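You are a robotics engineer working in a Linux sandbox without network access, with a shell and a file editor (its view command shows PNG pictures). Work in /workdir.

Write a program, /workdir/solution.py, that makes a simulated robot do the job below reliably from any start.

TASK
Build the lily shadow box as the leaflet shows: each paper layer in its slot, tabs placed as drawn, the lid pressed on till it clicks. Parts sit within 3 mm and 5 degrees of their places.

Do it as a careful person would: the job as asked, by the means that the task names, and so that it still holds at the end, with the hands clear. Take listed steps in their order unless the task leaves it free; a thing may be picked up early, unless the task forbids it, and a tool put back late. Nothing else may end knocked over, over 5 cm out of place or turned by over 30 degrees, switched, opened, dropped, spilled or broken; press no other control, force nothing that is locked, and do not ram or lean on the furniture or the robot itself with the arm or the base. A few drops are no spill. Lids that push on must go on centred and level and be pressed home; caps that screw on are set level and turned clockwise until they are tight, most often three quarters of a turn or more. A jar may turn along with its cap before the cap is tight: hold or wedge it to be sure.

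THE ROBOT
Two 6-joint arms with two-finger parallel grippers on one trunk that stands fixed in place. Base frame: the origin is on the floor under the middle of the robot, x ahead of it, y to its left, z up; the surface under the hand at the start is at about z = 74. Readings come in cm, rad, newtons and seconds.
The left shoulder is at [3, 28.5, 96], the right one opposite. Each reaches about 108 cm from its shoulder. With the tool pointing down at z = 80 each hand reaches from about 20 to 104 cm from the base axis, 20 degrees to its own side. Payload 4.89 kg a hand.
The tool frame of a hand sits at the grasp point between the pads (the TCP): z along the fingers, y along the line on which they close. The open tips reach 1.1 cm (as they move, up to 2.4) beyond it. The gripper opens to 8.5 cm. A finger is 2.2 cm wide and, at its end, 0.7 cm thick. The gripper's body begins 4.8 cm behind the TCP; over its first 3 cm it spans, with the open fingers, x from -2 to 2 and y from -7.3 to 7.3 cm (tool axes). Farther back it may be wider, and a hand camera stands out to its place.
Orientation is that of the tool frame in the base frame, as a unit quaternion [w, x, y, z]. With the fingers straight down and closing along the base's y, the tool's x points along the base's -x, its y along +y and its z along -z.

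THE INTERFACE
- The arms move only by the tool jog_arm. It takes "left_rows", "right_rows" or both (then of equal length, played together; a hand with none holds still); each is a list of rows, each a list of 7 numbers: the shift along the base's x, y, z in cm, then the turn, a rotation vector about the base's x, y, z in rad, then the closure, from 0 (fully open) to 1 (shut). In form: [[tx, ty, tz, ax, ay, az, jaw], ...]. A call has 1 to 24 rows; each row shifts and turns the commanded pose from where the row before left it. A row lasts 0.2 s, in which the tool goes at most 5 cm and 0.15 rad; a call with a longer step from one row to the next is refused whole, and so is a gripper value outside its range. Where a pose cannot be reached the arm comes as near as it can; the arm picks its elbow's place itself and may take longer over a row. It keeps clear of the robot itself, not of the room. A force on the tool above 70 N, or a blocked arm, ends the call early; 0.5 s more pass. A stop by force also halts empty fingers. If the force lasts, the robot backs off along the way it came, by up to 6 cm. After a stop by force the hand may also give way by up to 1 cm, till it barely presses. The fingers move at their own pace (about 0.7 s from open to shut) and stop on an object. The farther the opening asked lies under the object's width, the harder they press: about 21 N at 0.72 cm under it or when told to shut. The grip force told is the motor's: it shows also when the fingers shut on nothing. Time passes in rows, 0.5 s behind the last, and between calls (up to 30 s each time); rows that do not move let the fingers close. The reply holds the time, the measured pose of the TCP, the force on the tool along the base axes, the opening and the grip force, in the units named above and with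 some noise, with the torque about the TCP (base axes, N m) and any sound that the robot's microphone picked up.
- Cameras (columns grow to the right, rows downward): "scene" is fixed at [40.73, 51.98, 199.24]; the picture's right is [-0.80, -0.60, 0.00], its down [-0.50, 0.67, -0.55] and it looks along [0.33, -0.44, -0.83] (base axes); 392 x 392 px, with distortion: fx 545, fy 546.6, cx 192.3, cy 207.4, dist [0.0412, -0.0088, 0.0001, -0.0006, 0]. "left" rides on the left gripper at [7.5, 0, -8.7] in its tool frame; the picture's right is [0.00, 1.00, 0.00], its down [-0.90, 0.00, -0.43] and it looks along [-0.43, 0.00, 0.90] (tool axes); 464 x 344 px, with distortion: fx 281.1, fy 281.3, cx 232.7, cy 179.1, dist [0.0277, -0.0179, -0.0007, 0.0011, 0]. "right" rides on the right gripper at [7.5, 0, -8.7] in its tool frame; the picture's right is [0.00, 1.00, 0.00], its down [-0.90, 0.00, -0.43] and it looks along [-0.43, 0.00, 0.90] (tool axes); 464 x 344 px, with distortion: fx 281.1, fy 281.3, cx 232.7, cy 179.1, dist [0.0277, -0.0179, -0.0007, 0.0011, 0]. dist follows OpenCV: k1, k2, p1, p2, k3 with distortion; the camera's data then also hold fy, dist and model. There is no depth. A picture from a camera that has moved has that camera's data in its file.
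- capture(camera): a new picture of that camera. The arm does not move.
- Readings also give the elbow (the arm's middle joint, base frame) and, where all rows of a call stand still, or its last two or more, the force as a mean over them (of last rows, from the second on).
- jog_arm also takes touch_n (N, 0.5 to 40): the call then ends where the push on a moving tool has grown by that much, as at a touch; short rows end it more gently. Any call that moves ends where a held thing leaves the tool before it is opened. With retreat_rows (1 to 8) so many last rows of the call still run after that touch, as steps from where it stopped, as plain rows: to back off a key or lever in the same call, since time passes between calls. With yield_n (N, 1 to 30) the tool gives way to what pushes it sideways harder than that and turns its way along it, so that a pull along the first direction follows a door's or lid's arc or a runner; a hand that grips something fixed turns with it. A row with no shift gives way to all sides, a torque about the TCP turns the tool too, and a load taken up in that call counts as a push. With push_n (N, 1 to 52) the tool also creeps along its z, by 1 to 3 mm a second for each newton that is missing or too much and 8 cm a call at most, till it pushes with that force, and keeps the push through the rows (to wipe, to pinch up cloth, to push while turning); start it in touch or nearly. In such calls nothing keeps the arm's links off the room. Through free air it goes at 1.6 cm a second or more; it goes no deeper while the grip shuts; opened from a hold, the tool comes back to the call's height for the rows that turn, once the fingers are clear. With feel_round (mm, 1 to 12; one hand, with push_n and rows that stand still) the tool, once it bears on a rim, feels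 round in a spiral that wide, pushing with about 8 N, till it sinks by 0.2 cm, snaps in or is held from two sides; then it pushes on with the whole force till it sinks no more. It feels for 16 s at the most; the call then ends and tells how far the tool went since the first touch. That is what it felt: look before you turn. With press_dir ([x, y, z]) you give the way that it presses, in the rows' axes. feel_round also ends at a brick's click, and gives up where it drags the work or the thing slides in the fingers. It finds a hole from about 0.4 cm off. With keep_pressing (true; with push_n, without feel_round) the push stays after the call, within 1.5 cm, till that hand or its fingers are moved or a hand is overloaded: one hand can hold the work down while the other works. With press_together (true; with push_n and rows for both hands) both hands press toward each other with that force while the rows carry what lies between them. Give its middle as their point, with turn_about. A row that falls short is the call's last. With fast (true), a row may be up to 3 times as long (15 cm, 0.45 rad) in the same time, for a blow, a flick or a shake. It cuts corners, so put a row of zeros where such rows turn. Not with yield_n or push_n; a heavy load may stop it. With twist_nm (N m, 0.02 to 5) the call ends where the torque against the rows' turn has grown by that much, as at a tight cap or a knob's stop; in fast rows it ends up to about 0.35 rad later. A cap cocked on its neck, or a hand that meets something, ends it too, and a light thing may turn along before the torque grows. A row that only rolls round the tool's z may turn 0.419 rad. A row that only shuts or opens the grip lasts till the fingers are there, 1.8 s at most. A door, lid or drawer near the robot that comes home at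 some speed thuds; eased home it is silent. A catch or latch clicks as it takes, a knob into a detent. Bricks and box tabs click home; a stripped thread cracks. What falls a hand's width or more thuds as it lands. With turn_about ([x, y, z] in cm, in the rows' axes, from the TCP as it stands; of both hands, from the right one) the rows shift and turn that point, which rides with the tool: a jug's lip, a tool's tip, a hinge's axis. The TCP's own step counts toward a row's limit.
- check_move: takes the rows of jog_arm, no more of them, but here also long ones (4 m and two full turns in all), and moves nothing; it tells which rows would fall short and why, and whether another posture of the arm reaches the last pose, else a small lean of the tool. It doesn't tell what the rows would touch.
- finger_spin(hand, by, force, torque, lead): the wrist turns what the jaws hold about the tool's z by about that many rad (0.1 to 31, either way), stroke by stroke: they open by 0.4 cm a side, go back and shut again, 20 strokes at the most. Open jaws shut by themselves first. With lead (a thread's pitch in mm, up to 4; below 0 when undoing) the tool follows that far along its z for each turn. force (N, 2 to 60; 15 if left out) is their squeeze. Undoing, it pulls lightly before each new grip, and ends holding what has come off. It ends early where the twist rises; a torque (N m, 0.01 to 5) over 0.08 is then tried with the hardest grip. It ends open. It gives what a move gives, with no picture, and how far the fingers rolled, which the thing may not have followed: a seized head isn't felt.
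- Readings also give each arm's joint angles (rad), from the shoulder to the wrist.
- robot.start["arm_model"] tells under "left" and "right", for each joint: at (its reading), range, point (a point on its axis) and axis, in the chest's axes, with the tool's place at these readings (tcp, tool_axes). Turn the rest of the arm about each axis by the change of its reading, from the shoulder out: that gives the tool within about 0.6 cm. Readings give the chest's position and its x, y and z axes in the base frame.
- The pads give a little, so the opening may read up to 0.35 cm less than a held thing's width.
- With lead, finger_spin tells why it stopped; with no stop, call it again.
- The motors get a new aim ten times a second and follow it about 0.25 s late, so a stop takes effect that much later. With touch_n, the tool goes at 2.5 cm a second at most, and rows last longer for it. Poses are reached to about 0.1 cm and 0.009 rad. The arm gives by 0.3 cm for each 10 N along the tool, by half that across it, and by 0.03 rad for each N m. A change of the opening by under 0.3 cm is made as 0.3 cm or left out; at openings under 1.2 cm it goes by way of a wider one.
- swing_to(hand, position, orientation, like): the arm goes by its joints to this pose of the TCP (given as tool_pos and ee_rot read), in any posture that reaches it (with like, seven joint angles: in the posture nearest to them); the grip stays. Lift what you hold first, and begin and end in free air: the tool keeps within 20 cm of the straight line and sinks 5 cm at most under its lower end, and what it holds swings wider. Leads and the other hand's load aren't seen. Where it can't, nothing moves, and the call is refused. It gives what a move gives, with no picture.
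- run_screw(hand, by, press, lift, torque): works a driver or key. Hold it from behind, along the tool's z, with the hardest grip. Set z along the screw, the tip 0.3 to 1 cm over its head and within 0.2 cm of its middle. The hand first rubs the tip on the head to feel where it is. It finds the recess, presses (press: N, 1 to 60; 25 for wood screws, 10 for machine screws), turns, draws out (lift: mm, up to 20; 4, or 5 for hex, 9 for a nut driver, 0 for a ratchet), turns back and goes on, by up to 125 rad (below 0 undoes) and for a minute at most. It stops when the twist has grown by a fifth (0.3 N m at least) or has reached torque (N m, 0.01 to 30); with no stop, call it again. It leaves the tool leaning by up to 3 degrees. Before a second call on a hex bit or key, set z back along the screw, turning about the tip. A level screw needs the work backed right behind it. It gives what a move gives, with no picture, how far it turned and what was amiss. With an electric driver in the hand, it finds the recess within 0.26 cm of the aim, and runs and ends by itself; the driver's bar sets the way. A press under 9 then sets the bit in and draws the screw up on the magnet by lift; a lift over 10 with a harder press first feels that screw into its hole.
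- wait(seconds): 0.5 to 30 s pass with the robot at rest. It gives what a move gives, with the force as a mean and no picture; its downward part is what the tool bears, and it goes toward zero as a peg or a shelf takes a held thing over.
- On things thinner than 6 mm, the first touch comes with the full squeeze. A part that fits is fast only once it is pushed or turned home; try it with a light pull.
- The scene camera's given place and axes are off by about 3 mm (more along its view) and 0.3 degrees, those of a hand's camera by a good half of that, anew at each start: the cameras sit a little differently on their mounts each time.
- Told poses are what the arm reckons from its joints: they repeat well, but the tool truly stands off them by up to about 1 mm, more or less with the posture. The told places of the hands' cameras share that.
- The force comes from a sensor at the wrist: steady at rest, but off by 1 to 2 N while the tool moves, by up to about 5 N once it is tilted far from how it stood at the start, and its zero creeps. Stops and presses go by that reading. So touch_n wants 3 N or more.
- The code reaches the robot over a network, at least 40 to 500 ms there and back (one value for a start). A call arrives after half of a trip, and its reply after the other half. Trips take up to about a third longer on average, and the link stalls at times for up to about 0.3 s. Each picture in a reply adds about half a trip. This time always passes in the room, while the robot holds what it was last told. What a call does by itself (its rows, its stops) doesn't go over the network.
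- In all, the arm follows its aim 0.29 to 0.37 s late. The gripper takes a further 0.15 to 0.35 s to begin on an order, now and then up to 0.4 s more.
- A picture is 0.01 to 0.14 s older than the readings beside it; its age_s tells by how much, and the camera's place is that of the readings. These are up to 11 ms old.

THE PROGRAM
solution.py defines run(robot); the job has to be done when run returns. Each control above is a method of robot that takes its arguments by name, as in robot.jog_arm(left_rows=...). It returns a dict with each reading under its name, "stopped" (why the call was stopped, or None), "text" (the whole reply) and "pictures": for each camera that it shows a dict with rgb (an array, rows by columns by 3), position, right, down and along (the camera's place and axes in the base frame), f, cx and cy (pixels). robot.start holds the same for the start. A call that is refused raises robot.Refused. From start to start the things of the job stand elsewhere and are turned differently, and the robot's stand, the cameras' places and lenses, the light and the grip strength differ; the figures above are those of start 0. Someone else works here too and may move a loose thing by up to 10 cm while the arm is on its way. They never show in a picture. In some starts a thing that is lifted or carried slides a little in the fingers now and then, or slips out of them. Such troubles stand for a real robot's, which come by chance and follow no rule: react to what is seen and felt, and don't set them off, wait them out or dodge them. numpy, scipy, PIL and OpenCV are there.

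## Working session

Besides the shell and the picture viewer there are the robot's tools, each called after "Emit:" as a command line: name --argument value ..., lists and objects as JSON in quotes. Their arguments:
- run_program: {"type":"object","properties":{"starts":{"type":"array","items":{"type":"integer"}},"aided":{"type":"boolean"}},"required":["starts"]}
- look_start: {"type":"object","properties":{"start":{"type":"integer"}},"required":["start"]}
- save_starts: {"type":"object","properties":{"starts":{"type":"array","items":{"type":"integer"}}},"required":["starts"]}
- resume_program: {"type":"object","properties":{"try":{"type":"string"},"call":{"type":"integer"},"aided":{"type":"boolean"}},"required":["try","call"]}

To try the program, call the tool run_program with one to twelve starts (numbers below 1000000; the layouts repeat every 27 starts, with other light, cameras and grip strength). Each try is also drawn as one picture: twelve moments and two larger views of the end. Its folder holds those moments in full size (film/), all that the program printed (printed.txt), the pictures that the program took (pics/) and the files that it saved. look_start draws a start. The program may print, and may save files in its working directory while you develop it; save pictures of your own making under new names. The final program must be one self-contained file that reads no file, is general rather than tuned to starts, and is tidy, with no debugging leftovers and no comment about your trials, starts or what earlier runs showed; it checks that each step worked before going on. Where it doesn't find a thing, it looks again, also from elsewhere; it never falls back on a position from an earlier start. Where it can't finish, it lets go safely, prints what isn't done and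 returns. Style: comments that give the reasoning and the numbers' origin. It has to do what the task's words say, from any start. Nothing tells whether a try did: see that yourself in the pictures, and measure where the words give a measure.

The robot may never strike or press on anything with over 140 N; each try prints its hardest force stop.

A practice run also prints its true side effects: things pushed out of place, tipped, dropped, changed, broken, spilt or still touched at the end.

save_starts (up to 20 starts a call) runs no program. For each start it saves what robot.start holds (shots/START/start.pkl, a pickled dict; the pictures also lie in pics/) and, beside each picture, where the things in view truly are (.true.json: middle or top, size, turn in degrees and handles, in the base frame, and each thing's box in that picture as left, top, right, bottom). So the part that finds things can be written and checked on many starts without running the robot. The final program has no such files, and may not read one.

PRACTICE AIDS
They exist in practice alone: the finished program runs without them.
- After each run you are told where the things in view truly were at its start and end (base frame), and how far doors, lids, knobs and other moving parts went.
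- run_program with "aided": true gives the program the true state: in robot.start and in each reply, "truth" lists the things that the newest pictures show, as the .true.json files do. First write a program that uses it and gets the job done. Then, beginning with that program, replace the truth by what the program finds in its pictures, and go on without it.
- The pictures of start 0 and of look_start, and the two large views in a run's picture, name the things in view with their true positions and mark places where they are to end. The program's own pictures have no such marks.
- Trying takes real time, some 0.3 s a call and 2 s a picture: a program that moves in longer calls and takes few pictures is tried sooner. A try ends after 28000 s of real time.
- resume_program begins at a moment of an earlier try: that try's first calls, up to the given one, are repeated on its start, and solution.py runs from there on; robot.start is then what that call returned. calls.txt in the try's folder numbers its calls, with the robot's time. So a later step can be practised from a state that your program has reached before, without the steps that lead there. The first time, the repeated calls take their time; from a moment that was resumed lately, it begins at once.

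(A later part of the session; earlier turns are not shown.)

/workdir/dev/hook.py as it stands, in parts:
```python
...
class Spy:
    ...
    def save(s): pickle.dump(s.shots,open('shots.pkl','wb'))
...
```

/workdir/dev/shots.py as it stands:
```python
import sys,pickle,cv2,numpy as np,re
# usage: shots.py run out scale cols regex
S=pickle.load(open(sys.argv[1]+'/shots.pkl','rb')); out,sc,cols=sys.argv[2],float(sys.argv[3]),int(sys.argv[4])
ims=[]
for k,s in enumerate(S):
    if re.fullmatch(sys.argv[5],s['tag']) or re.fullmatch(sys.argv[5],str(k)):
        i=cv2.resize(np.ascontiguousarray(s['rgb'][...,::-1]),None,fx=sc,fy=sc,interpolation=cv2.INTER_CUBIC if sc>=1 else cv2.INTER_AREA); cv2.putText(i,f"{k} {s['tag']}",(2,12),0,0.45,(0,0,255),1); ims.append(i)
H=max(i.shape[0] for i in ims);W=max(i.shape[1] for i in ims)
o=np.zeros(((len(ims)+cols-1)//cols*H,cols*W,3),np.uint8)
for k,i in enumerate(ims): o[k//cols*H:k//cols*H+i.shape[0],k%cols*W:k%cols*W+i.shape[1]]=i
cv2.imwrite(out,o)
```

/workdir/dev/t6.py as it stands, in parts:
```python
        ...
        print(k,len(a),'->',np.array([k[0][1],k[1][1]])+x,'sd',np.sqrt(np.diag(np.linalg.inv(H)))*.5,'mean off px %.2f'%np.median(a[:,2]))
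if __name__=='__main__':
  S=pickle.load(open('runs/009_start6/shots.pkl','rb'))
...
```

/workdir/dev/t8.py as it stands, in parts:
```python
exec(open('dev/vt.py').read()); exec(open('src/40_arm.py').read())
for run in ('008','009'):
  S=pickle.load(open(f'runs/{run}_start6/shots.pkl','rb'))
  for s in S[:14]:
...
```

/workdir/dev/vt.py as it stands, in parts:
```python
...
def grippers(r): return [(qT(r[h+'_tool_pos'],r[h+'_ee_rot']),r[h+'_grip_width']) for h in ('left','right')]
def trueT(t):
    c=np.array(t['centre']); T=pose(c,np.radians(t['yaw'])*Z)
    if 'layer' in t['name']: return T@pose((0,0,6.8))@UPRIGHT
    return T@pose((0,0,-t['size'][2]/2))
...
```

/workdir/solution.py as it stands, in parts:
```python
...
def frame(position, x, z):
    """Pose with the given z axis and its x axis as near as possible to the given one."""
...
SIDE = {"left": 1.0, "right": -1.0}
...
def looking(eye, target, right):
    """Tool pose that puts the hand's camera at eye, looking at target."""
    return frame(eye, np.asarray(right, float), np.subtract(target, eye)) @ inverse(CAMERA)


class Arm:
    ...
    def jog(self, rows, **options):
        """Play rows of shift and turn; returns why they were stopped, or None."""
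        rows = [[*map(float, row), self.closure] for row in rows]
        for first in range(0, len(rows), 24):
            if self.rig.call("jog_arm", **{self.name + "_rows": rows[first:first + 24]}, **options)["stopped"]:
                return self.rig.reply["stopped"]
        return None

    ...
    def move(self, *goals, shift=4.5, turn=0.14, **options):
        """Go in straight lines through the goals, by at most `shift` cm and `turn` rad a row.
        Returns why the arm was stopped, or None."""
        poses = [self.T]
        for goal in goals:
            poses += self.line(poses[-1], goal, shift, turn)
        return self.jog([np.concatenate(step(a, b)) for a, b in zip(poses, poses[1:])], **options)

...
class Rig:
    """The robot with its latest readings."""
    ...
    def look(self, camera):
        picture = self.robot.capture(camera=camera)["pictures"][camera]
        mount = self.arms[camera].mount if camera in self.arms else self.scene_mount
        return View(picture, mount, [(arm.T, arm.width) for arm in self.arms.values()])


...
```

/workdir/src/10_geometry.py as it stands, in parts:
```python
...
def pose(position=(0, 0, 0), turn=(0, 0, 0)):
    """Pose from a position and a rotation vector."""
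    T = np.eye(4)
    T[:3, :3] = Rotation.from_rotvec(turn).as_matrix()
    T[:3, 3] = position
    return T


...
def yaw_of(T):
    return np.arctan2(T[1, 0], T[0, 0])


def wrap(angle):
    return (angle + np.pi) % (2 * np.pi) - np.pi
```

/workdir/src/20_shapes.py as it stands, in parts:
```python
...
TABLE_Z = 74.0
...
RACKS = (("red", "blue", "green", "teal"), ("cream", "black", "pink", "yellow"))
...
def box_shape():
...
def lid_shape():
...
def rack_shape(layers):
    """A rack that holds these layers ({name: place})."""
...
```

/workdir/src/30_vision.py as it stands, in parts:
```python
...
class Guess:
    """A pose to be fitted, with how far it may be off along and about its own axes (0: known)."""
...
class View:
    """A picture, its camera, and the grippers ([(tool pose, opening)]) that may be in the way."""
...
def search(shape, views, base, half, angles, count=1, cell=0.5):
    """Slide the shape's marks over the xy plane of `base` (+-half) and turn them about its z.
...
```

View /workdir/start0/pics/000_scene.png

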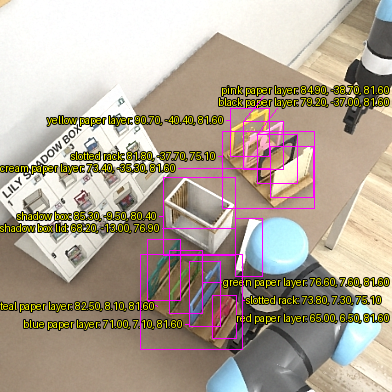

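```bash
cd /workdir && python3 - <<'E'
import pickle,json,cv2,numpy as np
ims=[]
for s in (0,5,9,17,24,13):
    d=pickle.load(open(f'shots/{s}/start.pkl','rb'))
    row=[]
    for c in ('scene','left','right'):
        i=d['pictures'][c]['rgb'][...,::-1]
        i=cv2.resize(i,None,fx=344/i.shape[0],fy=344/i.shape[0])
        row.append(i)
    ims.append(np.hstack(row))
cv2.imwrite('view/a.png',np.vstack(ims[:4]))
print(d.keys()); print(json.load(open('shots/0/pics/000_scene.true.json')) )
E
ls shots/0/pics; cat dev/survey2.py
```

```text
dict_keys(['stopped', 'text', 'time_s', 'left_tool_pos', 'left_ee_rot', 'left_contact_force', 'left_moment', 'left_grip_width', 'left_grasp_force', 'left_joint angles', 'left_elbow', 'right_tool_pos', 'right_ee_rot', 'right_contact_force', 'right_moment', 'right_grip_width', 'right_grasp_force', 'right_joint angles', 'right_elbow', 'chest position', 'chest axes', 'pictures', 'arm_model'])
{'time_s': 0.0, 'things': [{'name': 'shadow box', 'centre': [85.3, -9.5, 80.4], 'size': [15.7, 9.5, 12.8], 'yaw': -177.0, 'tilt': 0, 'foot_top_z': [74.0, 86.8], 'box': [163, 177, 235, 255]}, {'name': 'black paper layer', 'centre': [79.2, -37.0, 81.6], 'size': [13.2, 0.4, 13.6], 'yaw': -106.0, 'tilt': 2, 'foot_top_z': [74.8, 88.4], 'box': [257, 134, 297, 183]}, {'name': 'green paper layer', 'centre': [76.6, 7.6, 81.6], 'size': [13.2, 0.4, 13.6], 'yaw': -85.0, 'tilt': 2, 'foot_top_z': [74.8, 88.4], 'box': [169, 250, 202, 313]}, {'name': 'yellow paper layer', 'centre': [90.7, -40.4, 81.6], 'size': [13.2, 0.4, 13.6], 'yaw': -106.0, 'tilt': 2, 'foot_top_z': [74.8, 88.4], 'box': [230, 108, 269, 156]}, {'name': 'red paper layer', 'centre': [65.0, 6.5, 81.6], 'size': [13.2, 0.4, 13.6], 'yaw': -85.0, 'tilt': 2, 'foot_top_z': [74.8, 88.4], 'box': [212, 295, 236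, 338]}, {'name': 'pink paper layer', 'centre': [84.9, -38.7, 81.6], 'size': [13.2, 0.4, 13.6], 'yaw': -106.0, 'tilt': 2, 'foot_top_z': [74.8, 88.4], 'box': [243, 121, 283, 169]}, {'name': 'teal paper layer', 'centre': [82.5, 8.1, 81.6], 'size': [13.2, 0.4, 13.6], 'yaw': -85.0, 'tilt': 2, 'foot_top_z': [74.8, 88.4], 'box': [147, 239, 180, 300]}, {'name': 'blue paper layer', 'centre': [71.0, 7.1, 81.6], 'size': [13.2, 0.4, 13.6], 'yaw': -85.0, 'tilt': 2, 'foot_top_z': [74.8, 88.4], 'box': [189, 261, 220, 326]}, {'name': 'cream paper layer', 'centre': [73.4, -35.3, 81.6], 'size': [13.2, 0.4, 13.6], 'yaw': -106.0, 'tilt': 2, 'foot_top_z': [74.8, 88.4], 'box': [270, 146, 313, 197]}, {'name': 'shadow box lid', 'centre': [68.2, -13.0, 76.9], 'size': [15.7, 9.5, 5.8], 'yaw': -69.0, 'tilt': 0, 'foot_top_z': [74.0, 79.8], 'box': [235, 218, 262, 276]}, {'name': 'slotted rack', 'centre': [81.8, -37.7, 75.1], 'size': [15.0, 23.0, 2.2], 'yaw': -106.0, 'tilt': 0, 'foot_top_z': [74.0, 76.2], 'box': [222, 131, 314, 208]}, {'name': 'slotted rack', 'centre': [73.8, 7.3, 75.1], 'size': [15.0, 23.0, 2.2], 'yaw': -85.0, 'tilt': 0, 'foot_top_z': [74.0, 76.2], 'box': [140, 254, 242, 349]}]}
000_left.json
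000_left.png
000_left.true.json
000_right.json
000_right.png
000_right.true.json
000_scene.json
000_scene.png
000_scene.true.json
import json,pickle,numpy as np,cv2,sys
for s in range(27):
    d=pickle.load(open(f'shots/{s}/start.pkl','rb'))
    T={}
    for ss in (s,s+27):
      if ss<40:
       for c in ['scene','left','right']:
        for t in json.load(open(f'shots/{ss}/pics/000_{c}.true.json'))['things']:
            T[t['name']]=t
    am=d['arm_model']
    def r(n,side): 
        c=T[n]['centre']; b=am[side]['point'][0]
        return np.hypot(c[0]-b[0],c[1]-b[1])
    print(s,d['chest position'],am['left']['point'][0],'box',T['shadow box']['centre'][:2],T['shadow box']['yaw'],'rL %.0f rR %.0f'%(r('shadow box','left'),r('shadow box','right')),'teal',T['teal paper layer']['centre'][:2],T['teal paper layer']['yaw'],'%.0f'%r('teal paper layer','left'),'yellow',T['yellow paper layer']['centre'][:2],T['yellow paper layer']['yaw'],'%.0f'%r('yellow paper layer','right'))
for s in range(0,40,4):
    d=pickle.load(open(f'shots/{s}/start.pkl','rb'))
    print(s,[(c,p['rgb'].shape,p['f']) for c,p in d['pictures'].items()],d['left_tool_pos'],d['right_tool_pos'])
```

View /workdir/view/a.png

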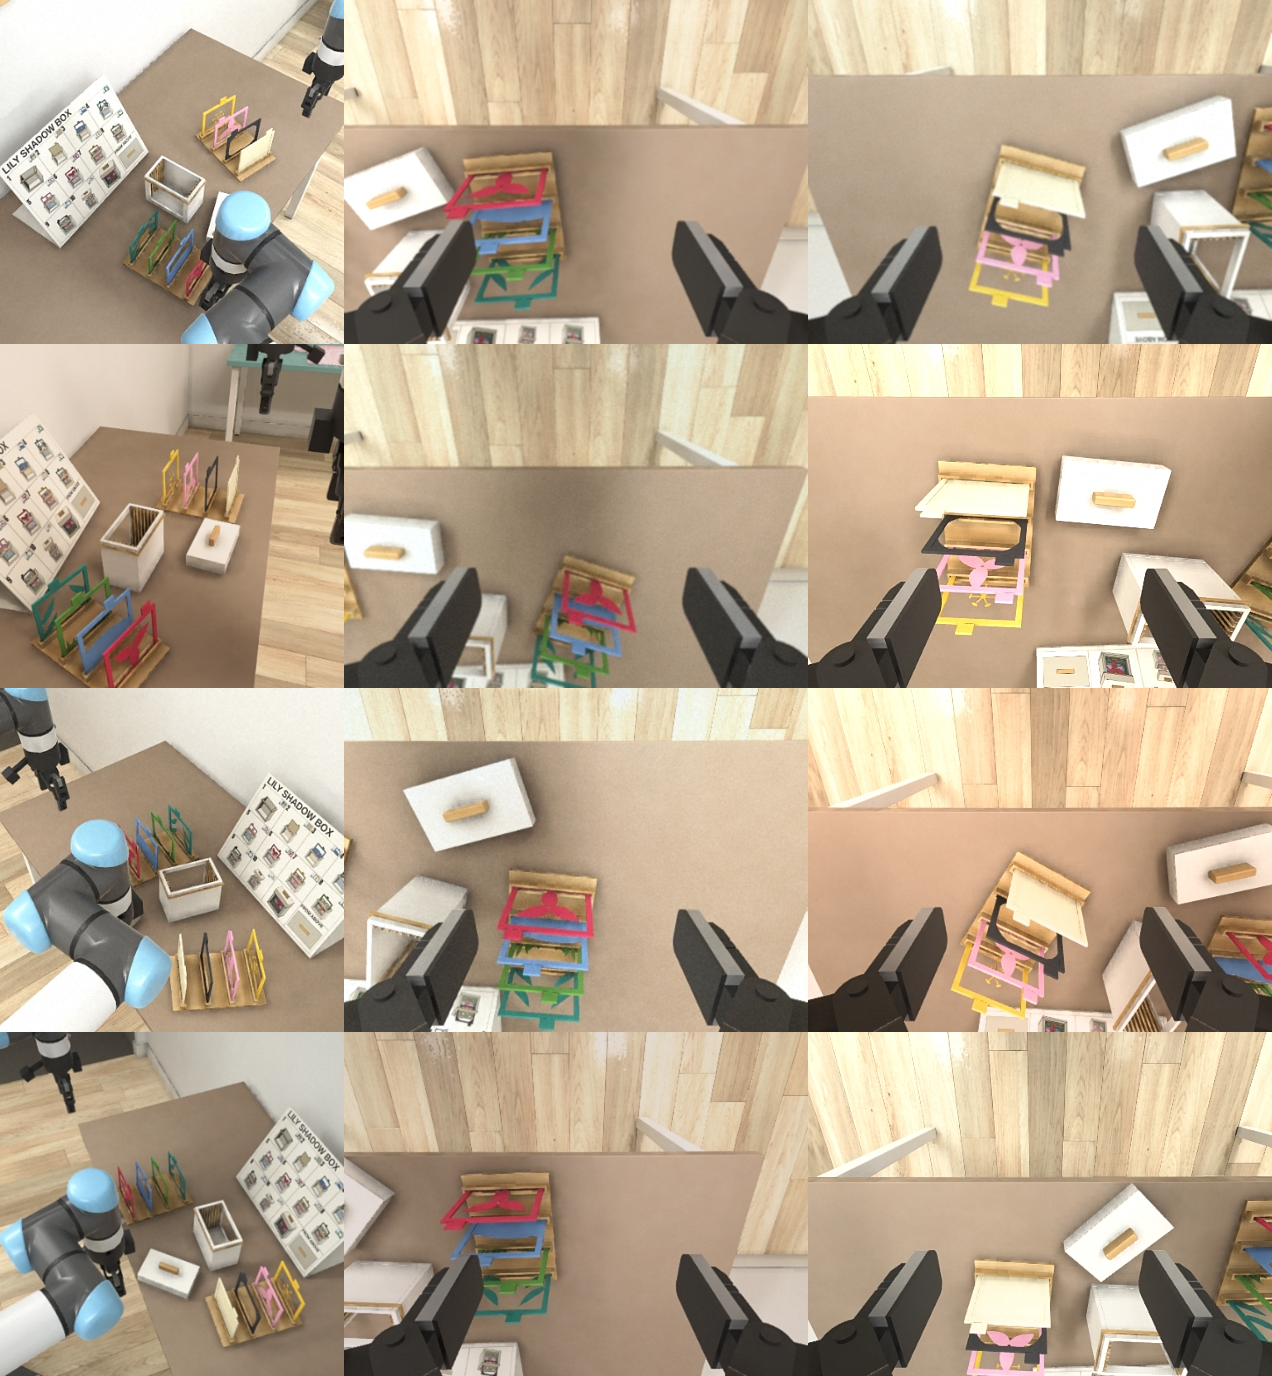

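```bash
cd /workdir && python3 - <<'E'
import json,glob,pickle,numpy as np
for s in range(27):
    T={};R=[]
    for ss in (s,s+27):
      if ss<40:
       for c in ['scene','left','right']:
        for t in json.load(open(f'shots/{ss}/pics/000_{c}.true.json'))['things']:
            if 'rack' in t['name']:
                if not any(np.allclose(t['centre'],r['centre'],atol=1) for r in R): R.append(t)
            else: T[t['name']]=t
    f=lambda t:'(%5.1f,%5.1f,%5.0f)'%(*t['centre'][:2],t['yaw']) if t else None
    R.sort(key=lambda t:-t['centre'][1])
    d=pickle.load(open(f'shots/{s}/start.pkl','rb'))
    print('%2d'%s,'box',f(T.get('shadow box')),'lid',f(T.get('shadow box lid')),'racks',[f(r) for r in R], np.round(d['pictures']['scene']['position']), d['chest position'], d['left_tool_pos'], d['right_tool_pos'])
E
```

```text
 0 box ( 85.3, -9.5, -177) lid ( 68.2,-13.0,  -69) racks ['( 73.8,  7.3,  -85)', '( 81.8,-37.7, -106)'] [ 41.  52. 199.] [0.02, -0.02, 96.01] [53.09, 17.79, 110.24] [61.43, -35.31, 111.18]
 1 box ( 89.9, -4.8, -112) lid ( 67.8,  4.2,  115) racks ['( 75.3, 27.2, -118)', '( 76.5,-26.7,  -74)'] [ 40. -64. 145.] [0.0, -0.01, 95.99] [58.04, 28.04, 111.39] [54.08, -14.71, 111.84]
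 2 box ( 86.7,  1.5,  -95) lid ( 70.3,  5.8,  -61) racks ['( 83.6, 34.4,  -71)', '( 74.1,-22.3,  -98)'] [ 48. -63. 137.] [-0.02, -0.01, 95.98] [54.62, 34.94, 110.97] [54.53, -12.95, 111.4]
 3 box ( 91.9, -7.2, -143) lid ( 83.7,  8.8, -171) racks ['( 78.6, 25.8,  -85)'] [ 59. -51. 163.] [0.01, -0.0, 96.0] [61.16, 37.23, 111.38] [53.42, -16.93, 111.94]
 4 box ( 88.8,  2.2,   97) lid ( 73.1, -4.0,   81) racks ['( 83.4, 26.6,  -95)', '( 73.7,-25.8,  -80)'] [ 47. -48. 160.] [-0.01, -0.01, 95.99] [57.97, 39.86, 105.76] [53.48, -16.7, 110.14]
 5 box ( 88.6, -4.5,   84) lid ( 71.6,-15.6,  -96) racks ['( 88.0, 18.9, -111)', '( 78.8,-35.2,  -94)'] [ 63.  63. 142.] [-0.01, -0.01, 96.0] [52.88, 18.58, 112.94] [64.24, -26.37, 109.24]
 6 box ( 77.3, -3.2,   84) lid ( 69.6,-18.9,   -6) racks ['( 82.1, 18.8, -109)', '( 73.8,-38.3, -101)'] [ 76. -83. 139.] [0.01, 0.01, 96.0] [58.69, 25.63, 105.18] [50.61, -23.86, 111.18]
 7 box ( 88.2, -5.6,  113) lid ( 69.8,  1.0, -147) racks ['( 83.2,-27.2,  -73)'] [ 66.  55. 161.] [0.0, 0.0, 96.02] [60.08, 26.39, 111.85] [52.85, -18.68, 109.72]
 8 box ( 85.1, 15.0, -129) lid ( 67.1, 16.6, -108) racks ['( 81.1, 37.5, -100)', '( 79.3,-20.1, -101)'] [ 54. -56. 148.] [-0.01, -0.0, 96.0] [58.5, 42.68, 102.57] [55.85, -4.05, 108.98]
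 9 box ( 87.4,  5.0,  162) lid ( 66.7, 15.3,  -75) racks ['( 90.0, 25.4,  -96)', '( 78.3,-17.9, -122)'] [ 35. -57. 187.] [0.01, 0.0, 95.99] [64.39, 30.54, 108.62] [54.17, -14.4, 109.32]
10 box ( 83.5, -8.5,  103) lid ( 67.3, -4.0,  -89) racks [] [ 42. -80. 196.] [0.0, -0.0, 96.02] [57.69, 30.98, 109.39] [58.14, -18.26, 112.49]
11 box ( 88.1, -5.4,  -95) lid ( 73.0, -2.0,   -3) racks ['( 75.3, 18.7,  -55)', '( 75.6,-27.3, -116)'] [ -7.  62. 223.] [0.02, 0.01, 95.99] [64.87, 33.06, 106.19] [65.69, -26.27, 108.88]
12 box ( 96.5, -7.7,  -33) lid ( 73.0, -4.3,   72) racks ['( 80.3, 23.3, -109)'] [ 61. -53. 168.] [0.01, -0.01, 95.99] [60.11, 25.83, 112.19] [54.1, -14.62, 112.17]
13 box ( 92.6,  5.3,   60) lid ( 73.7,  2.8, -102) racks [] [ 53. -64. 159.] [-0.01, -0.01, 96.01] [48.75, 35.68, 111.23] [55.18, -10.1, 111.94]
14 box ( 91.9,  4.0, -113) lid ( 68.0,  7.7, -103) racks ['( 81.8,-20.3,  -58)'] [ 32.  66. 181.] [-0.02, 0.01, 95.99] [35.46, 65.61, 107.48] [61.14, -16.5, 107.76]
15 box ( 91.7, -2.4,  156) lid ( 69.5, -1.1, -175) racks ['( 73.5, 16.7,  -77)', '( 76.6,-24.0,  -99)'] [ 42.  90. 167.] [-0.01, -0.01, 96.01] [51.13, 22.95, 103.26] [67.06, -21.19, 104.97]
16 box ( 83.8, -6.7,   69) lid ( 68.6,  0.4,  -79) racks [] [ 59. -67. 153.] [0.0, -0.01, 95.99] [57.24, 26.78, 112.42] [51.79, -21.47, 108.57]
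17 box ( 88.9,  4.0,   87) lid ( 72.1, -0.2,  136) racks ['( 77.4, 29.0,  -88)'] [ 50. -60. 193.] [-0.02, -0.0, 95.99] [58.51, 40.89, 112.12] [54.54, -13.19, 109.41]
18 box ( 88.7, -0.1,   34) lid ( 70.0, -6.0, -120) racks ['( 78.9,-28.2, -102)'] [ 62. -67. 150.] [0.01, 0.01, 96.02] [50.56, 24.21, 112.46] [52.1, -20.73, 107.29]
19 box ( 81.9, -1.2,  -93) lid ( 67.1,  1.9, -112) racks ['( 88.3, 22.5,  -85)'] [ 29. -60. 176.] [-0.0, 0.01, 96.01] [62.81, 40.66, 102.7] [41.4, -58.39, 108.59]
20 box ( 90.6, -6.2,  151) lid ( 69.2, -8.4,  179) racks ['( 85.6,-30.5,  -70)'] [ 47.  57. 150.] [0.01, -0.01, 95.99] [54.45, 27.32, 111.5] [67.77, -32.82, 103.68]
21 box ( 86.7,  2.9,   -4) lid ( 68.5,  7.4,  -64) racks ['( 77.8,-26.0,  -84)'] [ 67.  63. 159.] [-0.0, 0.0, 96.0] [53.12, 36.14, 105.27] [55.25, -9.45, 106.73]
22 box ( 89.2,  6.6,   57) lid ( 69.7,  7.1,  -53) racks ['( 88.4, 38.7,  -72)'] [ 28. -51. 176.] [0.01, -0.0, 96.0] [60.06, 38.61, 104.63] [44.15, -53.35, 105.38]
23 box ( 97.6, -2.9,  -12) lid ( 73.4, -6.6,  171) racks ['( 78.5, 20.9,  -74)', '( 77.3,-23.3,  -91)'] [ 51. -50. 162.] [0.01, -0.02, 96.0] [55.87, 27.17, 107.79] [53.92, -15.29, 107.56]
24 box ( 87.8, 11.4,   51) lid ( 70.0, -4.7,  -86) racks [] [ 61.  75. 150.] [0.01, -0.0, 96.0] [51.58, 39.6, 107.73] [54.9, -11.16, 111.26]
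25 box ( 89.5,  6.1,  149) lid ( 73.3,  5.0,   91) racks [] [ 72. -44. 163.] [0.01, -0.01, 95.98] [50.76, 35.91, 108.67] [54.53, -12.91, 112.79]
26 box ( 92.3,  5.3,  -30) lid ( 72.4,  6.8, -170) racks ['( 74.7, 24.1,  -93)', '( 76.5,-19.5, -113)'] [ 53.  75. 142.] [0.01, 0.0, 95.99] [48.16, 35.74, 108.65] [53.97, -15.19, 112.41]
```

```bash
cd /workdir && cat > dev/e5.py <<'E'
def run(robot):
    robot=Spy(robot); rig=Rig(robot)
    for h in SIDE:
        rig.arms[h].move(frame((52,42*SIDE[h],112),-X,-Z))
    rig.look('scene')
    for h in SIDE:
        a=rig.arms[h]; s=SIDE[h]
        for eye,tg in (((58,30*s,120),(79,28*s,74)),((62,8*s,118),(86,6*s,74))):
            a.move(looking(eye,tg,Y)); a.jog(np.zeros((2,6))); rig.look(h)
        a.move(frame((52,42*s,112),-X,-Z))
    robot.save()
E
cat src/[1-4]*.py dev/hook.py dev/e5.py > solution.py
```

```text
(no output)
```

Emit:
run_program --starts '[27,28,29,30,31,32,33,34,35,36,37,38]' --aided true

```text
start 27: the program ran to its end; ended at 24 s after 17 calls; force stops 0; side effects: none; picture: runs/010_start27/film.png
truly, at the start (base frame, cm): shadow box middle [85.3, -9.5, 80.4], turned -177.0 degrees; black paper layer middle [79.2, -37.0, 81.6], turned -106.0 degrees; green paper layer middle [76.6, 7.6, 81.6], turned -85.0 degrees; yellow paper layer middle [90.7, -40.4, 81.6], turned -106.0 degrees; red paper layer middle [65.0, 6.5, 81.6], turned -85.0 degrees; pink paper layer middle [84.9, -38.7, 81.6], turned -106.0 degrees; teal paper layer middle [82.5, 8.1, 81.6], turned -85.0 degrees; blue paper layer middle [71.0, 7.1, 81.6], turned -85.0 degrees; cream paper layer middle [73.4, -35.3, 81.6], turned -106.0 degrees; shadow box lid middle [68.2, -13.0, 76.9], turned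 -69.0 degrees; slotted rack middle [81.8, -37.7, 75.1], turned -106.0 degrees; slotted rack middle [73.8, 7.3, 75.1], turned -85.0 degrees
truly, at the end (base frame, cm): shadow box middle [85.3, -9.5, 80.4], turned -177.0 degrees; black paper layer middle [79.2, -37.0, 81.6], turned -106.0 degrees; green paper layer middle [76.6, 7.6, 81.6], turned -85.0 degrees; yellow paper layer middle [90.7, -40.4, 81.6], turned -106.0 degrees; red paper layer middle [65.0, 6.5, 81.6], turned -85.0 degrees; pink paper layer middle [84.9, -38.7, 81.6], turned -106.0 degrees; teal paper layer middle [82.5, 8.1, 81.6], turned -85.0 degrees; blue paper layer middle [71.0, 7.1, 81.6], turned -85.0 degrees; cream paper layer middle [73.4, -35.3, 81.6], turned -106.0 degrees; shadow box lid middle [68.2, -13.0, 76.9], turned -69.0 degrees

start 28: the program ran to its end; ended at 25 s after 17 calls; force stops 0; side effects: none; picture: runs/010_start28/film.png
truly, at the start (base frame, cm): shadow box middle [89.9, -4.8, 80.4], turned -112.0 degrees; black paper layer middle [73.9, -27.5, 81.6], turned -74.0 degrees; green paper layer middle [77.7, 25.9, 81.6], turned -118.0 degrees; yellow paper layer middle [85.4, -24.2, 81.6], turned -74.0 degrees; red paper layer middle [67.5, 31.3, 81.6], turned -118.0 degrees; pink paper layer middle [79.6, -25.9, 81.6], turned -74.0 degrees; teal paper layer middle [83.0, 23.1, 81.6], turned -118.0 degrees; blue paper layer middle [72.8, 28.5, 81.6], turned -118.0 degrees; cream paper layer middle [68.1, -29.2, 81.6], turned -74.0 degrees; shadow box lid middle [67.8, 4.2, 76.9], turned 115.0 degrees; slotted rack middle [76.5, -26.7, 75.1], turned -74.0 degrees
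truly, at the end (base frame, cm): shadow box middle [89.9, -4.8, 80.4], turned -112.0 degrees; black paper layer middle [73.9, -27.5, 81.6], turned -74.0 degrees; green paper layer middle [77.7, 25.9, 81.6], turned -118.0 degrees; yellow paper layer middle [85.4, -24.2, 81.6], turned -74.0 degrees; red paper layer middle [67.5, 31.3, 81.6], turned -118.0 degrees; pink paper layer middle [79.6, -25.9, 81.6], turned -74.0 degrees; teal paper layer middle [83.0, 23.1, 81.6], turned -118.0 degrees; blue paper layer middle [72.8, 28.5, 81.6], turned -118.0 degrees; cream paper layer middle [68.1, -29.2, 81.6], turned -74.0 degrees; shadow box lid middle [67.8, 4.2, 76.9], turned 115.0 degrees

start 29: the program ran to its end; ended at 26 s after 17 calls; force stops 0; side effects: none; picture: runs/010_start29/film.png
truly, at the start (base frame, cm): shadow box middle [86.7, 1.5, 80.4], turned -95.0 degrees; black paper layer middle [71.4, -21.9, 81.6], turned -98.0 degrees; green paper layer middle [86.2, 35.3, 81.6], turned -71.0 degrees; yellow paper layer middle [83.3, -23.5, 81.6], turned -98.0 degrees; red paper layer middle [75.3, 31.5, 81.6], turned -71.0 degrees; pink paper layer middle [77.3, -22.7, 81.6], turned -98.0 degrees; teal paper layer middle [91.9, 37.3, 81.6], turned -71.0 degrees; blue paper layer middle [81.0, 33.5, 81.6], turned -71.0 degrees; cream paper layer middle [65.4, -21.1, 81.6], turned -98.0 degrees; shadow box lid middle [70.3, 5.8, 76.9], turned -61.0 degrees; slotted rack middle [83.6, 34.4, 75.1], turned -71.0 degrees; slotted rack middle [74.1, -22.3, 75.1], turned -98.0 degrees
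truly, at the end (base frame, cm): shadow box middle [86.7, 1.5, 80.4], turned -95.0 degrees; black paper layer middle [71.4, -21.9, 81.6], turned -98.0 degrees; green paper layer middle [86.2, 35.3, 81.6], turned -71.0 degrees; yellow paper layer middle [83.3, -23.5, 81.6], turned -98.0 degrees; red paper layer middle [75.3, 31.5, 81.6], turned -71.0 degrees; pink paper layer middle [77.3, -22.7, 81.6], turned -98.0 degrees; teal paper layer middle [91.9, 37.3, 81.6], turned -71.0 degrees; blue paper layer middle [81.0, 33.5, 81.6], turned -71.0 degrees; cream paper layer middle [65.4, -21.1, 81.6], turned -98.0 degrees; shadow box lid middle [70.3, 5.8, 76.9], turned -61.0 degrees

start 30: the program ran to its end; ended at 31 s after 17 calls; force stops 0; side effects: none; picture: runs/010_start30/film.png
truly, at the start (base frame, cm): shadow box middle [91.9, -7.2, 80.4], turned -143.0 degrees; black paper layer middle [77.6, -26.2, 81.6], turned -96.0 degrees; green paper layer middle [81.4, 26.0, 81.6], turned -85.0 degrees; yellow paper layer middle [89.5, -27.4, 81.6], turned -96.0 degrees; red paper layer middle [69.9, 25.0, 81.6], turned -85.0 degrees; pink paper layer middle [83.6, -26.8, 81.6], turned -96.0 degrees; teal paper layer middle [87.4, 26.5, 81.6], turned -85.0 degrees; blue paper layer middle [75.9, 25.5, 81.6], turned -85.0 degrees; cream paper layer middle [71.6, -25.6, 81.6], turned -96.0 degrees; shadow box lid middle [83.7, 8.8, 76.9], turned -171.0 degrees; slotted rack middle [78.6, 25.8, 75.1], turned -85.0 degrees
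truly, at the end (base frame, cm): shadow box middle [91.9, -7.2, 80.4], turned -143.0 degrees; black paper layer middle [77.6, -26.2, 81.6], turned -96.0 degrees; green paper layer middle [81.4, 26.0, 81.6], turned -85.0 degrees; yellow paper layer middle [89.5, -27.4, 81.6], turned -96.0 degrees; red paper layer middle [69.9, 25.0, 81.6], turned -85.0 degrees; pink paper layer middle [83.6, -26.8, 81.6], turned -96.0 degrees; teal paper layer middle [87.4, 26.5, 81.6], turned -85.0 degrees; blue paper layer middle [75.9, 25.5, 81.6], turned -85.0 degrees; cream paper layer middle [71.6, -25.6, 81.6], turned -96.0 degrees; shadow box lid middle [83.7, 8.8, 76.9], turned -171.0 degrees

start 31: the program ran to its end; ended at 25 s after 17 calls; force stops 0; side effects: none; picture: runs/010_start31/film.png
truly, at the start (base frame, cm): shadow box middle [88.8, 2.2, 80.4], turned 97.0 degrees; black paper layer middle [71.0, -26.3, 81.6], turned -80.0 degrees; green paper layer middle [86.2, 26.4, 81.6], turned -95.0 degrees; yellow paper layer middle [82.8, -24.1, 81.6], turned -80.0 degrees; red paper layer middle [74.7, 27.3, 81.6], turned -95.0 degrees; pink paper layer middle [76.9, -25.2, 81.6], turned -80.0 degrees; teal paper layer middle [92.2, 25.9, 81.6], turned -95.0 degrees; blue paper layer middle [80.6, 26.8, 81.6], turned -95.0 degrees; cream paper layer middle [65.1, -27.3, 81.6], turned -80.0 degrees; shadow box lid middle [73.1, -4.0, 76.9], turned 81.0 degrees; slotted rack middle [83.4, 26.6, 75.1], turned -95.0 degrees
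truly, at the end (base frame, cm): shadow box middle [88.8, 2.2, 80.4], turned 97.0 degrees; black paper layer middle [71.0, -26.3, 81.6], turned -80.0 degrees; green paper layer middle [86.2, 26.4, 81.6], turned -95.0 degrees; yellow paper layer middle [82.8, -24.1, 81.6], turned -80.0 degrees; red paper layer middle [74.7, 27.3, 81.6], turned -95.0 degrees; pink paper layer middle [76.9, -25.2, 81.6], turned -80.0 degrees; teal paper layer middle [92.2, 25.9, 81.6], turned -95.0 degrees; blue paper layer middle [80.6, 26.8, 81.6], turned -95.0 degrees; cream paper layer middle [65.1, -27.3, 81.6], turned -80.0 degrees; shadow box lid middle [73.1, -4.0, 76.9], turned 81.0 degrees

start 32: the program ran to its end; ended at 27 s after 17 calls; force stops 0; side effects: none; picture: runs/010_start32/film.png
truly, at the start (base frame, cm): shadow box middle [88.6, -4.5, 80.4], turned 84.0 degrees; black paper layer middle [76.0, -35.0, 81.6], turned -94.0 degrees; green paper layer middle [90.6, 17.9, 81.6], turned -111.0 degrees; yellow paper layer middle [88.0, -35.8, 81.6], turned -94.0 degrees; red paper layer middle [79.8, 22.1, 81.6], turned -111.0 degrees; pink paper layer middle [82.0, -35.4, 81.6], turned -94.0 degrees; teal paper layer middle [96.2, 15.7, 81.6], turned -111.0 degrees; blue paper layer middle [85.4, 19.9, 81.6], turned -111.0 degrees; cream paper layer middle [70.0, -34.6, 81.6], turned -94.0 degrees; shadow box lid middle [71.6, -15.6, 76.9], turned -96.0 degrees; slotted rack middle [88.0, 18.9, 75.1], turned -111.0 degrees; slotted rack middle [78.8, -35.2, 75.1], turned -94.0 degrees
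truly, at the end (base frame, cm): shadow box middle [88.6, -4.5, 80.4], turned 84.0 degrees; black paper layer middle [76.0, -35.0, 81.6], turned -94.0 degrees; green paper layer middle [90.6, 17.9, 81.6], turned -111.0 degrees; yellow paper layer middle [88.0, -35.8, 81.6], turned -94.0 degrees; red paper layer middle [79.8, 22.1, 81.6], turned -111.0 degrees; pink paper layer middle [82.0, -35.4, 81.6], turned -94.0 degrees; teal paper layer middle [96.2, 15.7, 81.6], turned -111.0 degrees; blue paper layer middle [85.4, 19.9, 81.6], turned -111.0 degrees; cream paper layer middle [70.0, -34.6, 81.6], turned -94.0 degrees; shadow box lid middle [71.6, -15.6, 76.9], turned -96.0 degrees

start 33: the program ran to its end; ended at 31 s after 17 calls; force stops 0; side effects: none; picture: runs/010_start33/film.png
truly, at the start (base frame, cm): shadow box middle [77.3, -3.2, 80.4], turned 84.0 degrees; black paper layer middle [71.1, -37.8, 81.6], turned -101.0 degrees; green paper layer middle [84.7, 17.9, 81.6], turned -109.0 degrees; yellow paper layer middle [82.8, -40.0, 81.6], turned -101.0 degrees; red paper layer middle [73.8, 21.6, 81.6], turned -109.0 degrees; pink paper layer middle [76.9, -38.9, 81.6], turned -101.0 degrees; teal paper layer middle [90.4, 15.9, 81.6], turned -109.0 degrees; blue paper layer middle [79.5, 19.7, 81.6], turned -109.0 degrees; cream paper layer middle [65.2, -36.6, 81.6], turned -101.0 degrees; shadow box lid middle [69.6, -18.9, 76.9], turned -6.0 degrees; slotted rack middle [73.8, -38.3, 75.1], turned -101.0 degrees
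truly, at the end (base frame, cm): shadow box middle [77.3, -3.2, 80.4], turned 84.0 degrees; black paper layer middle [71.1, -37.8, 81.6], turned -101.0 degrees; green paper layer middle [84.7, 17.9, 81.6], turned -109.0 degrees; yellow paper layer middle [82.8, -40.0, 81.6], turned -101.0 degrees; red paper layer middle [73.8, 21.6, 81.6], turned -109.0 degrees; pink paper layer middle [76.9, -38.9, 81.6], turned -101.0 degrees; teal paper layer middle [90.4, 15.9, 81.6], turned -109.0 degrees; blue paper layer middle [79.5, 19.7, 81.6], turned -109.0 degrees; cream paper layer middle [65.2, -36.6, 81.6], turned -101.0 degrees; shadow box lid middle [69.6, -18.9, 76.9], turned -6.0 degrees; slotted rack middle [73.8, -38.3, 75.1], turned -101.0 degrees

start 34: the program ran to its end; ended at 24 s after 17 calls; force stops 0; side effects: none; picture: runs/010_start34/film.png
truly, at the start (base frame, cm): shadow box middle [88.2, -5.6, 80.4], turned 113.0 degrees; black paper layer middle [80.5, -28.0, 81.6], turned -73.0 degrees; green paper layer middle [89.6, 26.6, 81.6], turned -116.0 degrees; yellow paper layer middle [92.0, -24.5, 81.6], turned -73.0 degrees; red paper layer middle [79.3, 31.7, 81.6], turned -116.0 degrees; pink paper layer middle [86.2, -26.2, 81.6], turned -73.0 degrees; teal paper layer middle [95.0, 24.0, 81.6], turned -116.0 degrees; blue paper layer middle [84.6, 29.1, 81.6], turned -116.0 degrees; cream paper layer middle [74.8, -29.8, 81.6], turned -73.0 degrees; shadow box lid middle [69.8, 1.0, 76.9], turned -147.0 degrees; slotted rack middle [83.2, -27.2, 75.1], turned -73.0 degrees
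truly, at the end (base frame, cm): shadow box middle [88.2, -5.6, 80.4], turned 113.0 degrees; black paper layer middle [80.5, -28.0, 81.6], turned -73.0 degrees; green paper layer middle [89.6, 26.6, 81.6], turned -116.0 degrees; yellow paper layer middle [92.0, -24.5, 81.6], turned -73.0 degrees; red paper layer middle [79.3, 31.7, 81.6], turned -116.0 degrees; pink paper layer middle [86.2, -26.2, 81.6], turned -73.0 degrees; teal paper layer middle [95.0, 24.0, 81.6], turned -116.0 degrees; blue paper layer middle [84.6, 29.1, 81.6], turned -116.0 degrees; cream paper layer middle [74.8, -29.8, 81.6], turned -73.0 degrees; shadow box lid middle [69.8, 1.0, 76.9], turned -147.0 degrees

start 35: the program ran to its end; ended at 24 s after 17 calls; force stops 0; side effects: none; picture: runs/010_start35/film.png
truly, at the start (base frame, cm): shadow box middle [85.1, 15.0, 80.4], turned -129.0 degrees; black paper layer middle [76.6, -19.6, 81.6], turned -101.0 degrees; green paper layer middle [83.8, 37.1, 81.6], turned -100.0 degrees; yellow paper layer middle [88.4, -21.8, 81.6], turned -101.0 degrees; red paper layer middle [72.4, 39.0, 81.6], turned -100.0 degrees; pink paper layer middle [82.5, -20.7, 81.6], turned -101.0 degrees; teal paper layer middle [89.7, 36.1, 81.6], turned -100.0 degrees; blue paper layer middle [78.3, 38.0, 81.6], turned -100.0 degrees; cream paper layer middle [70.7, -18.5, 81.6], turned -101.0 degrees; shadow box lid middle [67.1, 16.6, 76.9], turned -108.0 degrees; slotted rack middle [79.3, -20.1, 75.1], turned -101.0 degrees; slotted rack middle [81.1, 37.5, 75.1], turned -100.0 degrees
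truly, at the end (base frame, cm): shadow box middle [85.1, 15.0, 80.4], turned -129.0 degrees; black paper layer middle [76.6, -19.6, 81.6], turned -101.0 degrees; green paper layer middle [83.8, 37.1, 81.6], turned -100.0 degrees; yellow paper layer middle [88.4, -21.8, 81.6], turned -101.0 degrees; red paper layer middle [72.4, 39.0, 81.6], turned -100.0 degrees; pink paper layer middle [82.5, -20.7, 81.6], turned -101.0 degrees; teal paper layer middle [89.7, 36.1, 81.6], turned -100.0 degrees; blue paper layer middle [78.3, 38.0, 81.6], turned -100.0 degrees; cream paper layer middle [70.7, -18.5, 81.6], turned -101.0 degrees; shadow box lid middle [67.1, 16.6, 76.9], turned -108.0 degrees

start 36: the program ran to its end; ended at 24 s after 17 calls; force stops 0; side effects: none; picture: runs/010_start36/film.png
truly, at the start (base frame, cm): shadow box middle [87.4, 5.0, 80.4], turned 162.0 degrees; black paper layer middle [75.9, -16.4, 81.6], turned -122.0 degrees; green paper layer middle [92.7, 25.1, 81.6], turned -96.0 degrees; yellow paper layer middle [86.1, -22.7, 81.6], turned -122.0 degrees; red paper layer middle [81.2, 26.4, 81.6], turned -96.0 degrees; pink paper layer middle [81.0, -19.6, 81.6], turned -122.0 degrees; teal paper layer middle [98.7, 24.4, 81.6], turned -96.0 degrees; blue paper layer middle [87.2, 25.7, 81.6], turned -96.0 degrees; cream paper layer middle [70.8, -13.3, 81.6], turned -122.0 degrees; shadow box lid middle [66.7, 15.3, 76.9], turned -75.0 degrees; slotted rack middle [90.0, 25.4, 75.1], turned -96.0 degrees; slotted rack middle [78.3, -17.9, 75.1], turned -122.0 degrees
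truly, at the end (base frame, cm): shadow box middle [87.4, 5.0, 80.4], turned 162.0 degrees; black paper layer middle [75.9, -16.4, 81.6], turned -122.0 degrees; green paper layer middle [92.7, 25.1, 81.6], turned -96.0 degrees; yellow paper layer middle [86.1, -22.7, 81.6], turned -122.0 degrees; red paper layer middle [81.2, 26.4, 81.6], turned -96.0 degrees; pink paper layer middle [81.0, -19.6, 81.6], turned -122.0 degrees; teal paper layer middle [98.7, 24.4, 81.6], turned -96.0 degrees; blue paper layer middle [87.2, 25.7, 81.6], turned -96.0 degrees; cream paper layer middle [70.8, -13.3, 81.6], turned -122.0 degrees; shadow box lid middle [66.7, 15.3, 76.9], turned -75.0 degrees

start 37: the program ran to its end; ended at 31 s after 17 calls; force stops 0; side effects: none; picture: runs/010_start37/film.png
truly, at the start (base frame, cm): shadow box middle [83.5, -8.5, 80.4], turned 103.0 degrees; black paper layer middle [80.3, -37.7, 81.6], turned -127.0 degrees; green paper layer middle [91.5, 20.1, 81.6], turned -97.0 degrees; yellow paper layer middle [90.0, -44.8, 81.6], turned -127.0 degrees; red paper layer middle [80.1, 21.5, 81.6], turned -97.0 degrees; pink paper layer middle [85.2, -41.2, 81.6], turned -127.0 degrees; teal paper layer middle [97.5, 19.3, 81.6], turned -97.0 degrees; blue paper layer middle [86.0, 20.8, 81.6], turned -97.0 degrees; cream paper layer middle [75.5, -34.1, 81.6], turned -127.0 degrees; shadow box lid middle [67.3, -4.0, 76.9], turned -89.0 degrees
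truly, at the end (base frame, cm): shadow box middle [83.5, -8.5, 80.4], turned 103.0 degrees; black paper layer middle [80.3, -37.7, 81.6], turned -127.0 degrees; green paper layer middle [91.5, 20.1, 81.6], turned -97.0 degrees; yellow paper layer middle [90.0, -44.8, 81.6], turned -127.0 degrees; red paper layer middle [80.1, 21.5, 81.6], turned -97.0 degrees; pink paper layer middle [85.2, -41.2, 81.6], turned -127.0 degrees; teal paper layer middle [97.5, 19.3, 81.6], turned -97.0 degrees; blue paper layer middle [86.0, 20.8, 81.6], turned -97.0 degrees; cream paper layer middle [75.5, -34.1, 81.6], turned -127.0 degrees; shadow box lid middle [67.3, -4.0, 76.9], turned -89.0 degrees

start 38: the program ran to its end; ended at 27 s after 17 calls; force stops 0; side effects: none; picture: runs/010_start38/film.png
truly, at the start (base frame, cm): shadow box middle [88.1, -5.4, 80.4], turned -95.0 degrees; black paper layer middle [73.2, -26.1, 81.6], turned -116.0 degrees; green paper layer middle [77.5, 20.3, 81.6], turned -55.0 degrees; yellow paper layer middle [83.9, -31.4, 81.6], turned -116.0 degrees; red paper layer middle [68.1, 13.6, 81.6], turned -55.0 degrees; pink paper layer middle [78.5, -28.7, 81.6], turned -116.0 degrees; teal paper layer middle [82.4, 23.7, 81.6], turned -55.0 degrees; blue paper layer middle [73.0, 17.0, 81.6], turned -55.0 degrees; cream paper layer middle [67.8, -23.4, 81.6], turned -116.0 degrees; shadow box lid middle [73.0, -2.0, 76.9], turned -3.0 degrees; slotted rack middle [75.6, -27.3, 75.1], turned -116.0 degrees
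truly, at the end (base frame, cm): shadow box middle [88.1, -5.4, 80.4], turned -95.0 degrees; black paper layer middle [73.2, -26.1, 81.6], turned -116.0 degrees; green paper layer middle [77.5, 20.3, 81.6], turned -55.0 degrees; yellow paper layer middle [83.9, -31.4, 81.6], turned -116.0 degrees; red paper layer middle [68.1, 13.6, 81.6], turned -55.0 degrees; pink paper layer middle [78.5, -28.7, 81.6], turned -116.0 degrees; teal paper layer middle [82.4, 23.7, 81.6], turned -55.0 degrees; blue paper layer middle [73.0, 17.0, 81.6], turned -55.0 degrees; cream paper layer middle [67.8, -23.4, 81.6], turned -116.0 degrees; shadow box lid middle [73.0, -2.0, 76.9], turned -3.0 degrees
```

```bash
cd /workdir && ls runs/010_start27 && python3 dev/shots.py runs/010_start36 view/a.png 0.9 3 '.*'
```

```text
calls.txt
film
film.png
pics
printed.txt
shots.pkl
solution.py
```

View /workdir/view/a.png

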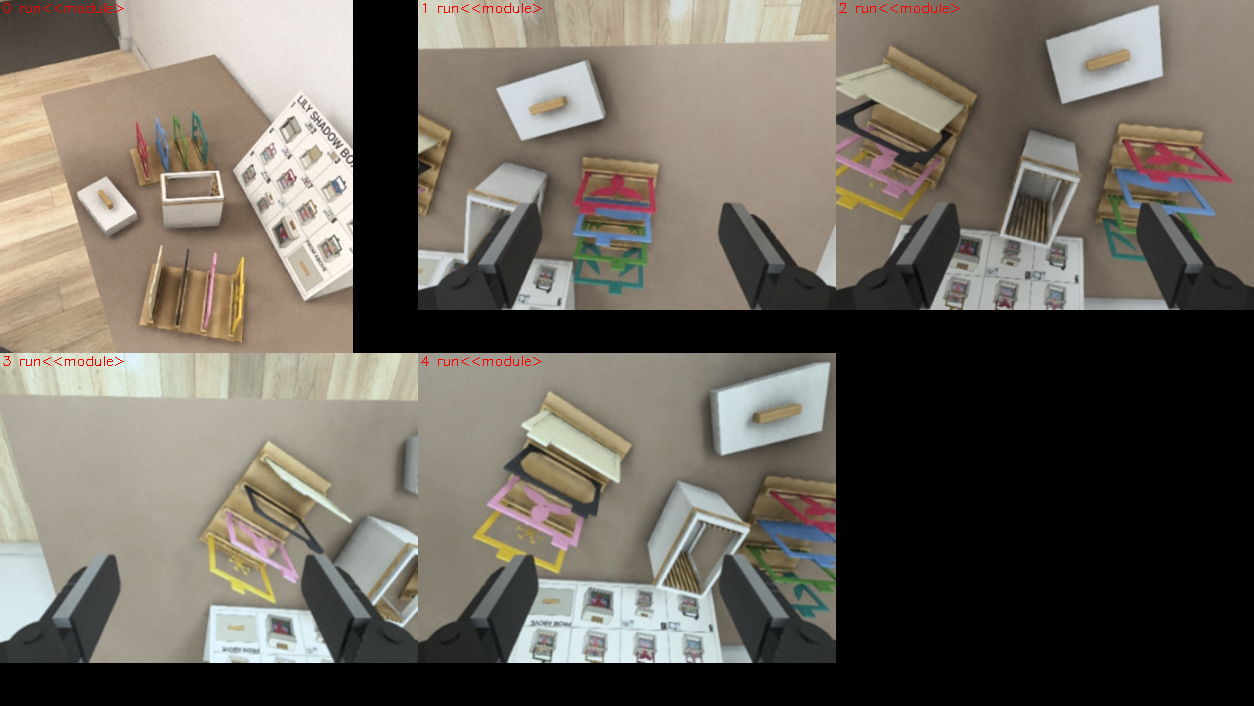

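```bash
cd /workdir && cat > dev/t9.py <<'E'
exec(open('dev/vt.py').read())
def load(run):
    S=pickle.load(open(run+'/shots.pkl','rb'))
    M={h:Guess(np.eye(4),[.2,.2,.4,.004,.004,.004]) for h in('left','right','scene')}
    V=[View(s,M[s['cam']],grippers(s['read'])) for s in S]
    tr={}
    for s in S:
        for t in s['truth'] or []:
            n=t['name']
            if 'rack' in n: n='rackL' if t['centre'][1]>-5 else 'rackR'
            tr[n.replace(' paper layer','')]=trueT(t)
    return S,V,tr
def err(T,U,sym=False):
    d=T[:3,3]-U[:3,3]; a=wrap(yaw_of(T)-yaw_of(U))
    if sym: a=wrap(2*a)/2
    return '(%4.1f %4.1f %4.0f)'%(d[0],d[1],np.degrees(a))
if __name__=='__main__':
  for run in sorted(glob.glob('runs/010*')):
    S,V,tr=load(run); t0=time.time(); V=V[1:]
    base=pose((80,0,TABLE_Z)); A=np.radians(np.arange(0,180,5))
    out=[]
    for n,sh in (('shadow box',box_shape()),('shadow box lid',lid_shape())):
        f=search(sh,V,base,(22,54),A,2); out.append('%s %.2f/%.2f %s'%(n[-3:],f[0][0],f[1][0],err(f[0][1],tr[n],True)))
    for n,names in zip(('rackL','rackR'),RACKS):
        f=search(rack_shape({k:i for i,k in enumerate(names)}),V,base,(22,54),np.radians(np.arange(0,360,5)),2); out.append('%s %.2f/%.2f %s'%(n,f[0][0],f[1][0],err(f[0][1],tr[n]) if n in tr else ''))
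    print(run[-2:],*out,'%.1fs'%(time.time()-t0))
E
python3 dev/t9.py
```

```text
27 box 1.36/0.95 ( 0.2  0.0    2) lid 1.27/0.77 (-0.2  0.5   -1) rackL 2.87/1.87 (-0.3  0.2    0) rackR 2.75/1.53 ( 0.2  0.2    1) 1.7s
28 box 1.20/0.81 (-0.4 -0.2   -3) lid 1.14/0.68 (-0.3 -0.2    0) rackL 2.31/1.45 (-0.3 -0.2    3) rackR 3.01/1.73 ( 0.0 -0.3   -1) 1.7s
29 box 1.62/0.93 (-0.2  0.0    0) lid 1.12/0.69 ( 0.2  0.2    1) rackL 2.61/1.72 (-0.1  0.1   -4) rackR 3.29/1.69 ( 0.4 -0.2   -2) 1.7s
30 box 1.39/0.86 ( 0.1  0.2   -2) lid 1.18/0.74 (-0.2  0.2    1) rackL 3.02/1.66 (-0.1  0.2    0) rackR 3.12/1.55 ( 0.2  0.0    1) 1.8s
31 box 1.26/0.86 (-0.3 -0.2   -2) lid 1.19/0.70 (-0.1  0.0   -1) rackL 2.75/1.65 ( 0.1 -0.1    0) rackR 2.75/1.57 ( 0.3  0.3   -0) 1.8s
32 box 1.38/0.79 (-0.1  0.0    1) lid 1.25/0.76 (-0.1  0.1    1) rackL 2.61/1.60 (-0.5  0.1    1) rackR 2.94/1.62 ( 0.2  0.2   -1) 1.8s
33 box 1.51/0.87 ( 0.2 -0.3    1) lid 1.26/0.70 (-0.1 -0.1    1) rackL 2.78/1.75 (-0.1 -0.3   -1) rackR 2.93/1.62 ( 0.2 -0.2    1) 1.8s
34 box 1.47/0.84 (-0.2  0.1    2) lid 1.22/0.69 (-0.3  0.0    2) rackL 3.01/1.86 (-0.1  0.1    1) rackR 2.68/1.56 ( 0.3  0.2   -2) 1.8s
35 box 1.23/0.79 ( 0.4  0.0   -1) lid 1.25/0.74 (-0.1 -0.1   -2) rackL 2.93/1.49 ( 0.4  0.0    0) rackR 2.98/1.54 ( 0.2  0.1    1) 1.8s
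36 box 1.80/1.05 ( 0.1  0.0   -2) lid 1.20/0.72 (-0.2  0.2    0) rackL 3.00/1.87 ( 0.0  0.1    1) rackR 3.26/1.64 ( 0.2 -0.1    2) 1.8s
37 box 1.48/0.87 ( 0.0  0.0    2) lid 1.21/0.77 (-0.3  0.0    4) rackL 2.96/1.70 (-0.3  0.1    2) rackR 2.43/1.40 (-0.1 -0.2    2) 1.8s
38 box 1.32/0.80 (-0.6 -0.1    0) lid 1.11/0.60 (-0.5  0.0   -2) rackL 2.81/1.69 (-0.3 -0.2    0) rackR 3.04/1.58 (-0.1 -0.2    1) 1.8s
```

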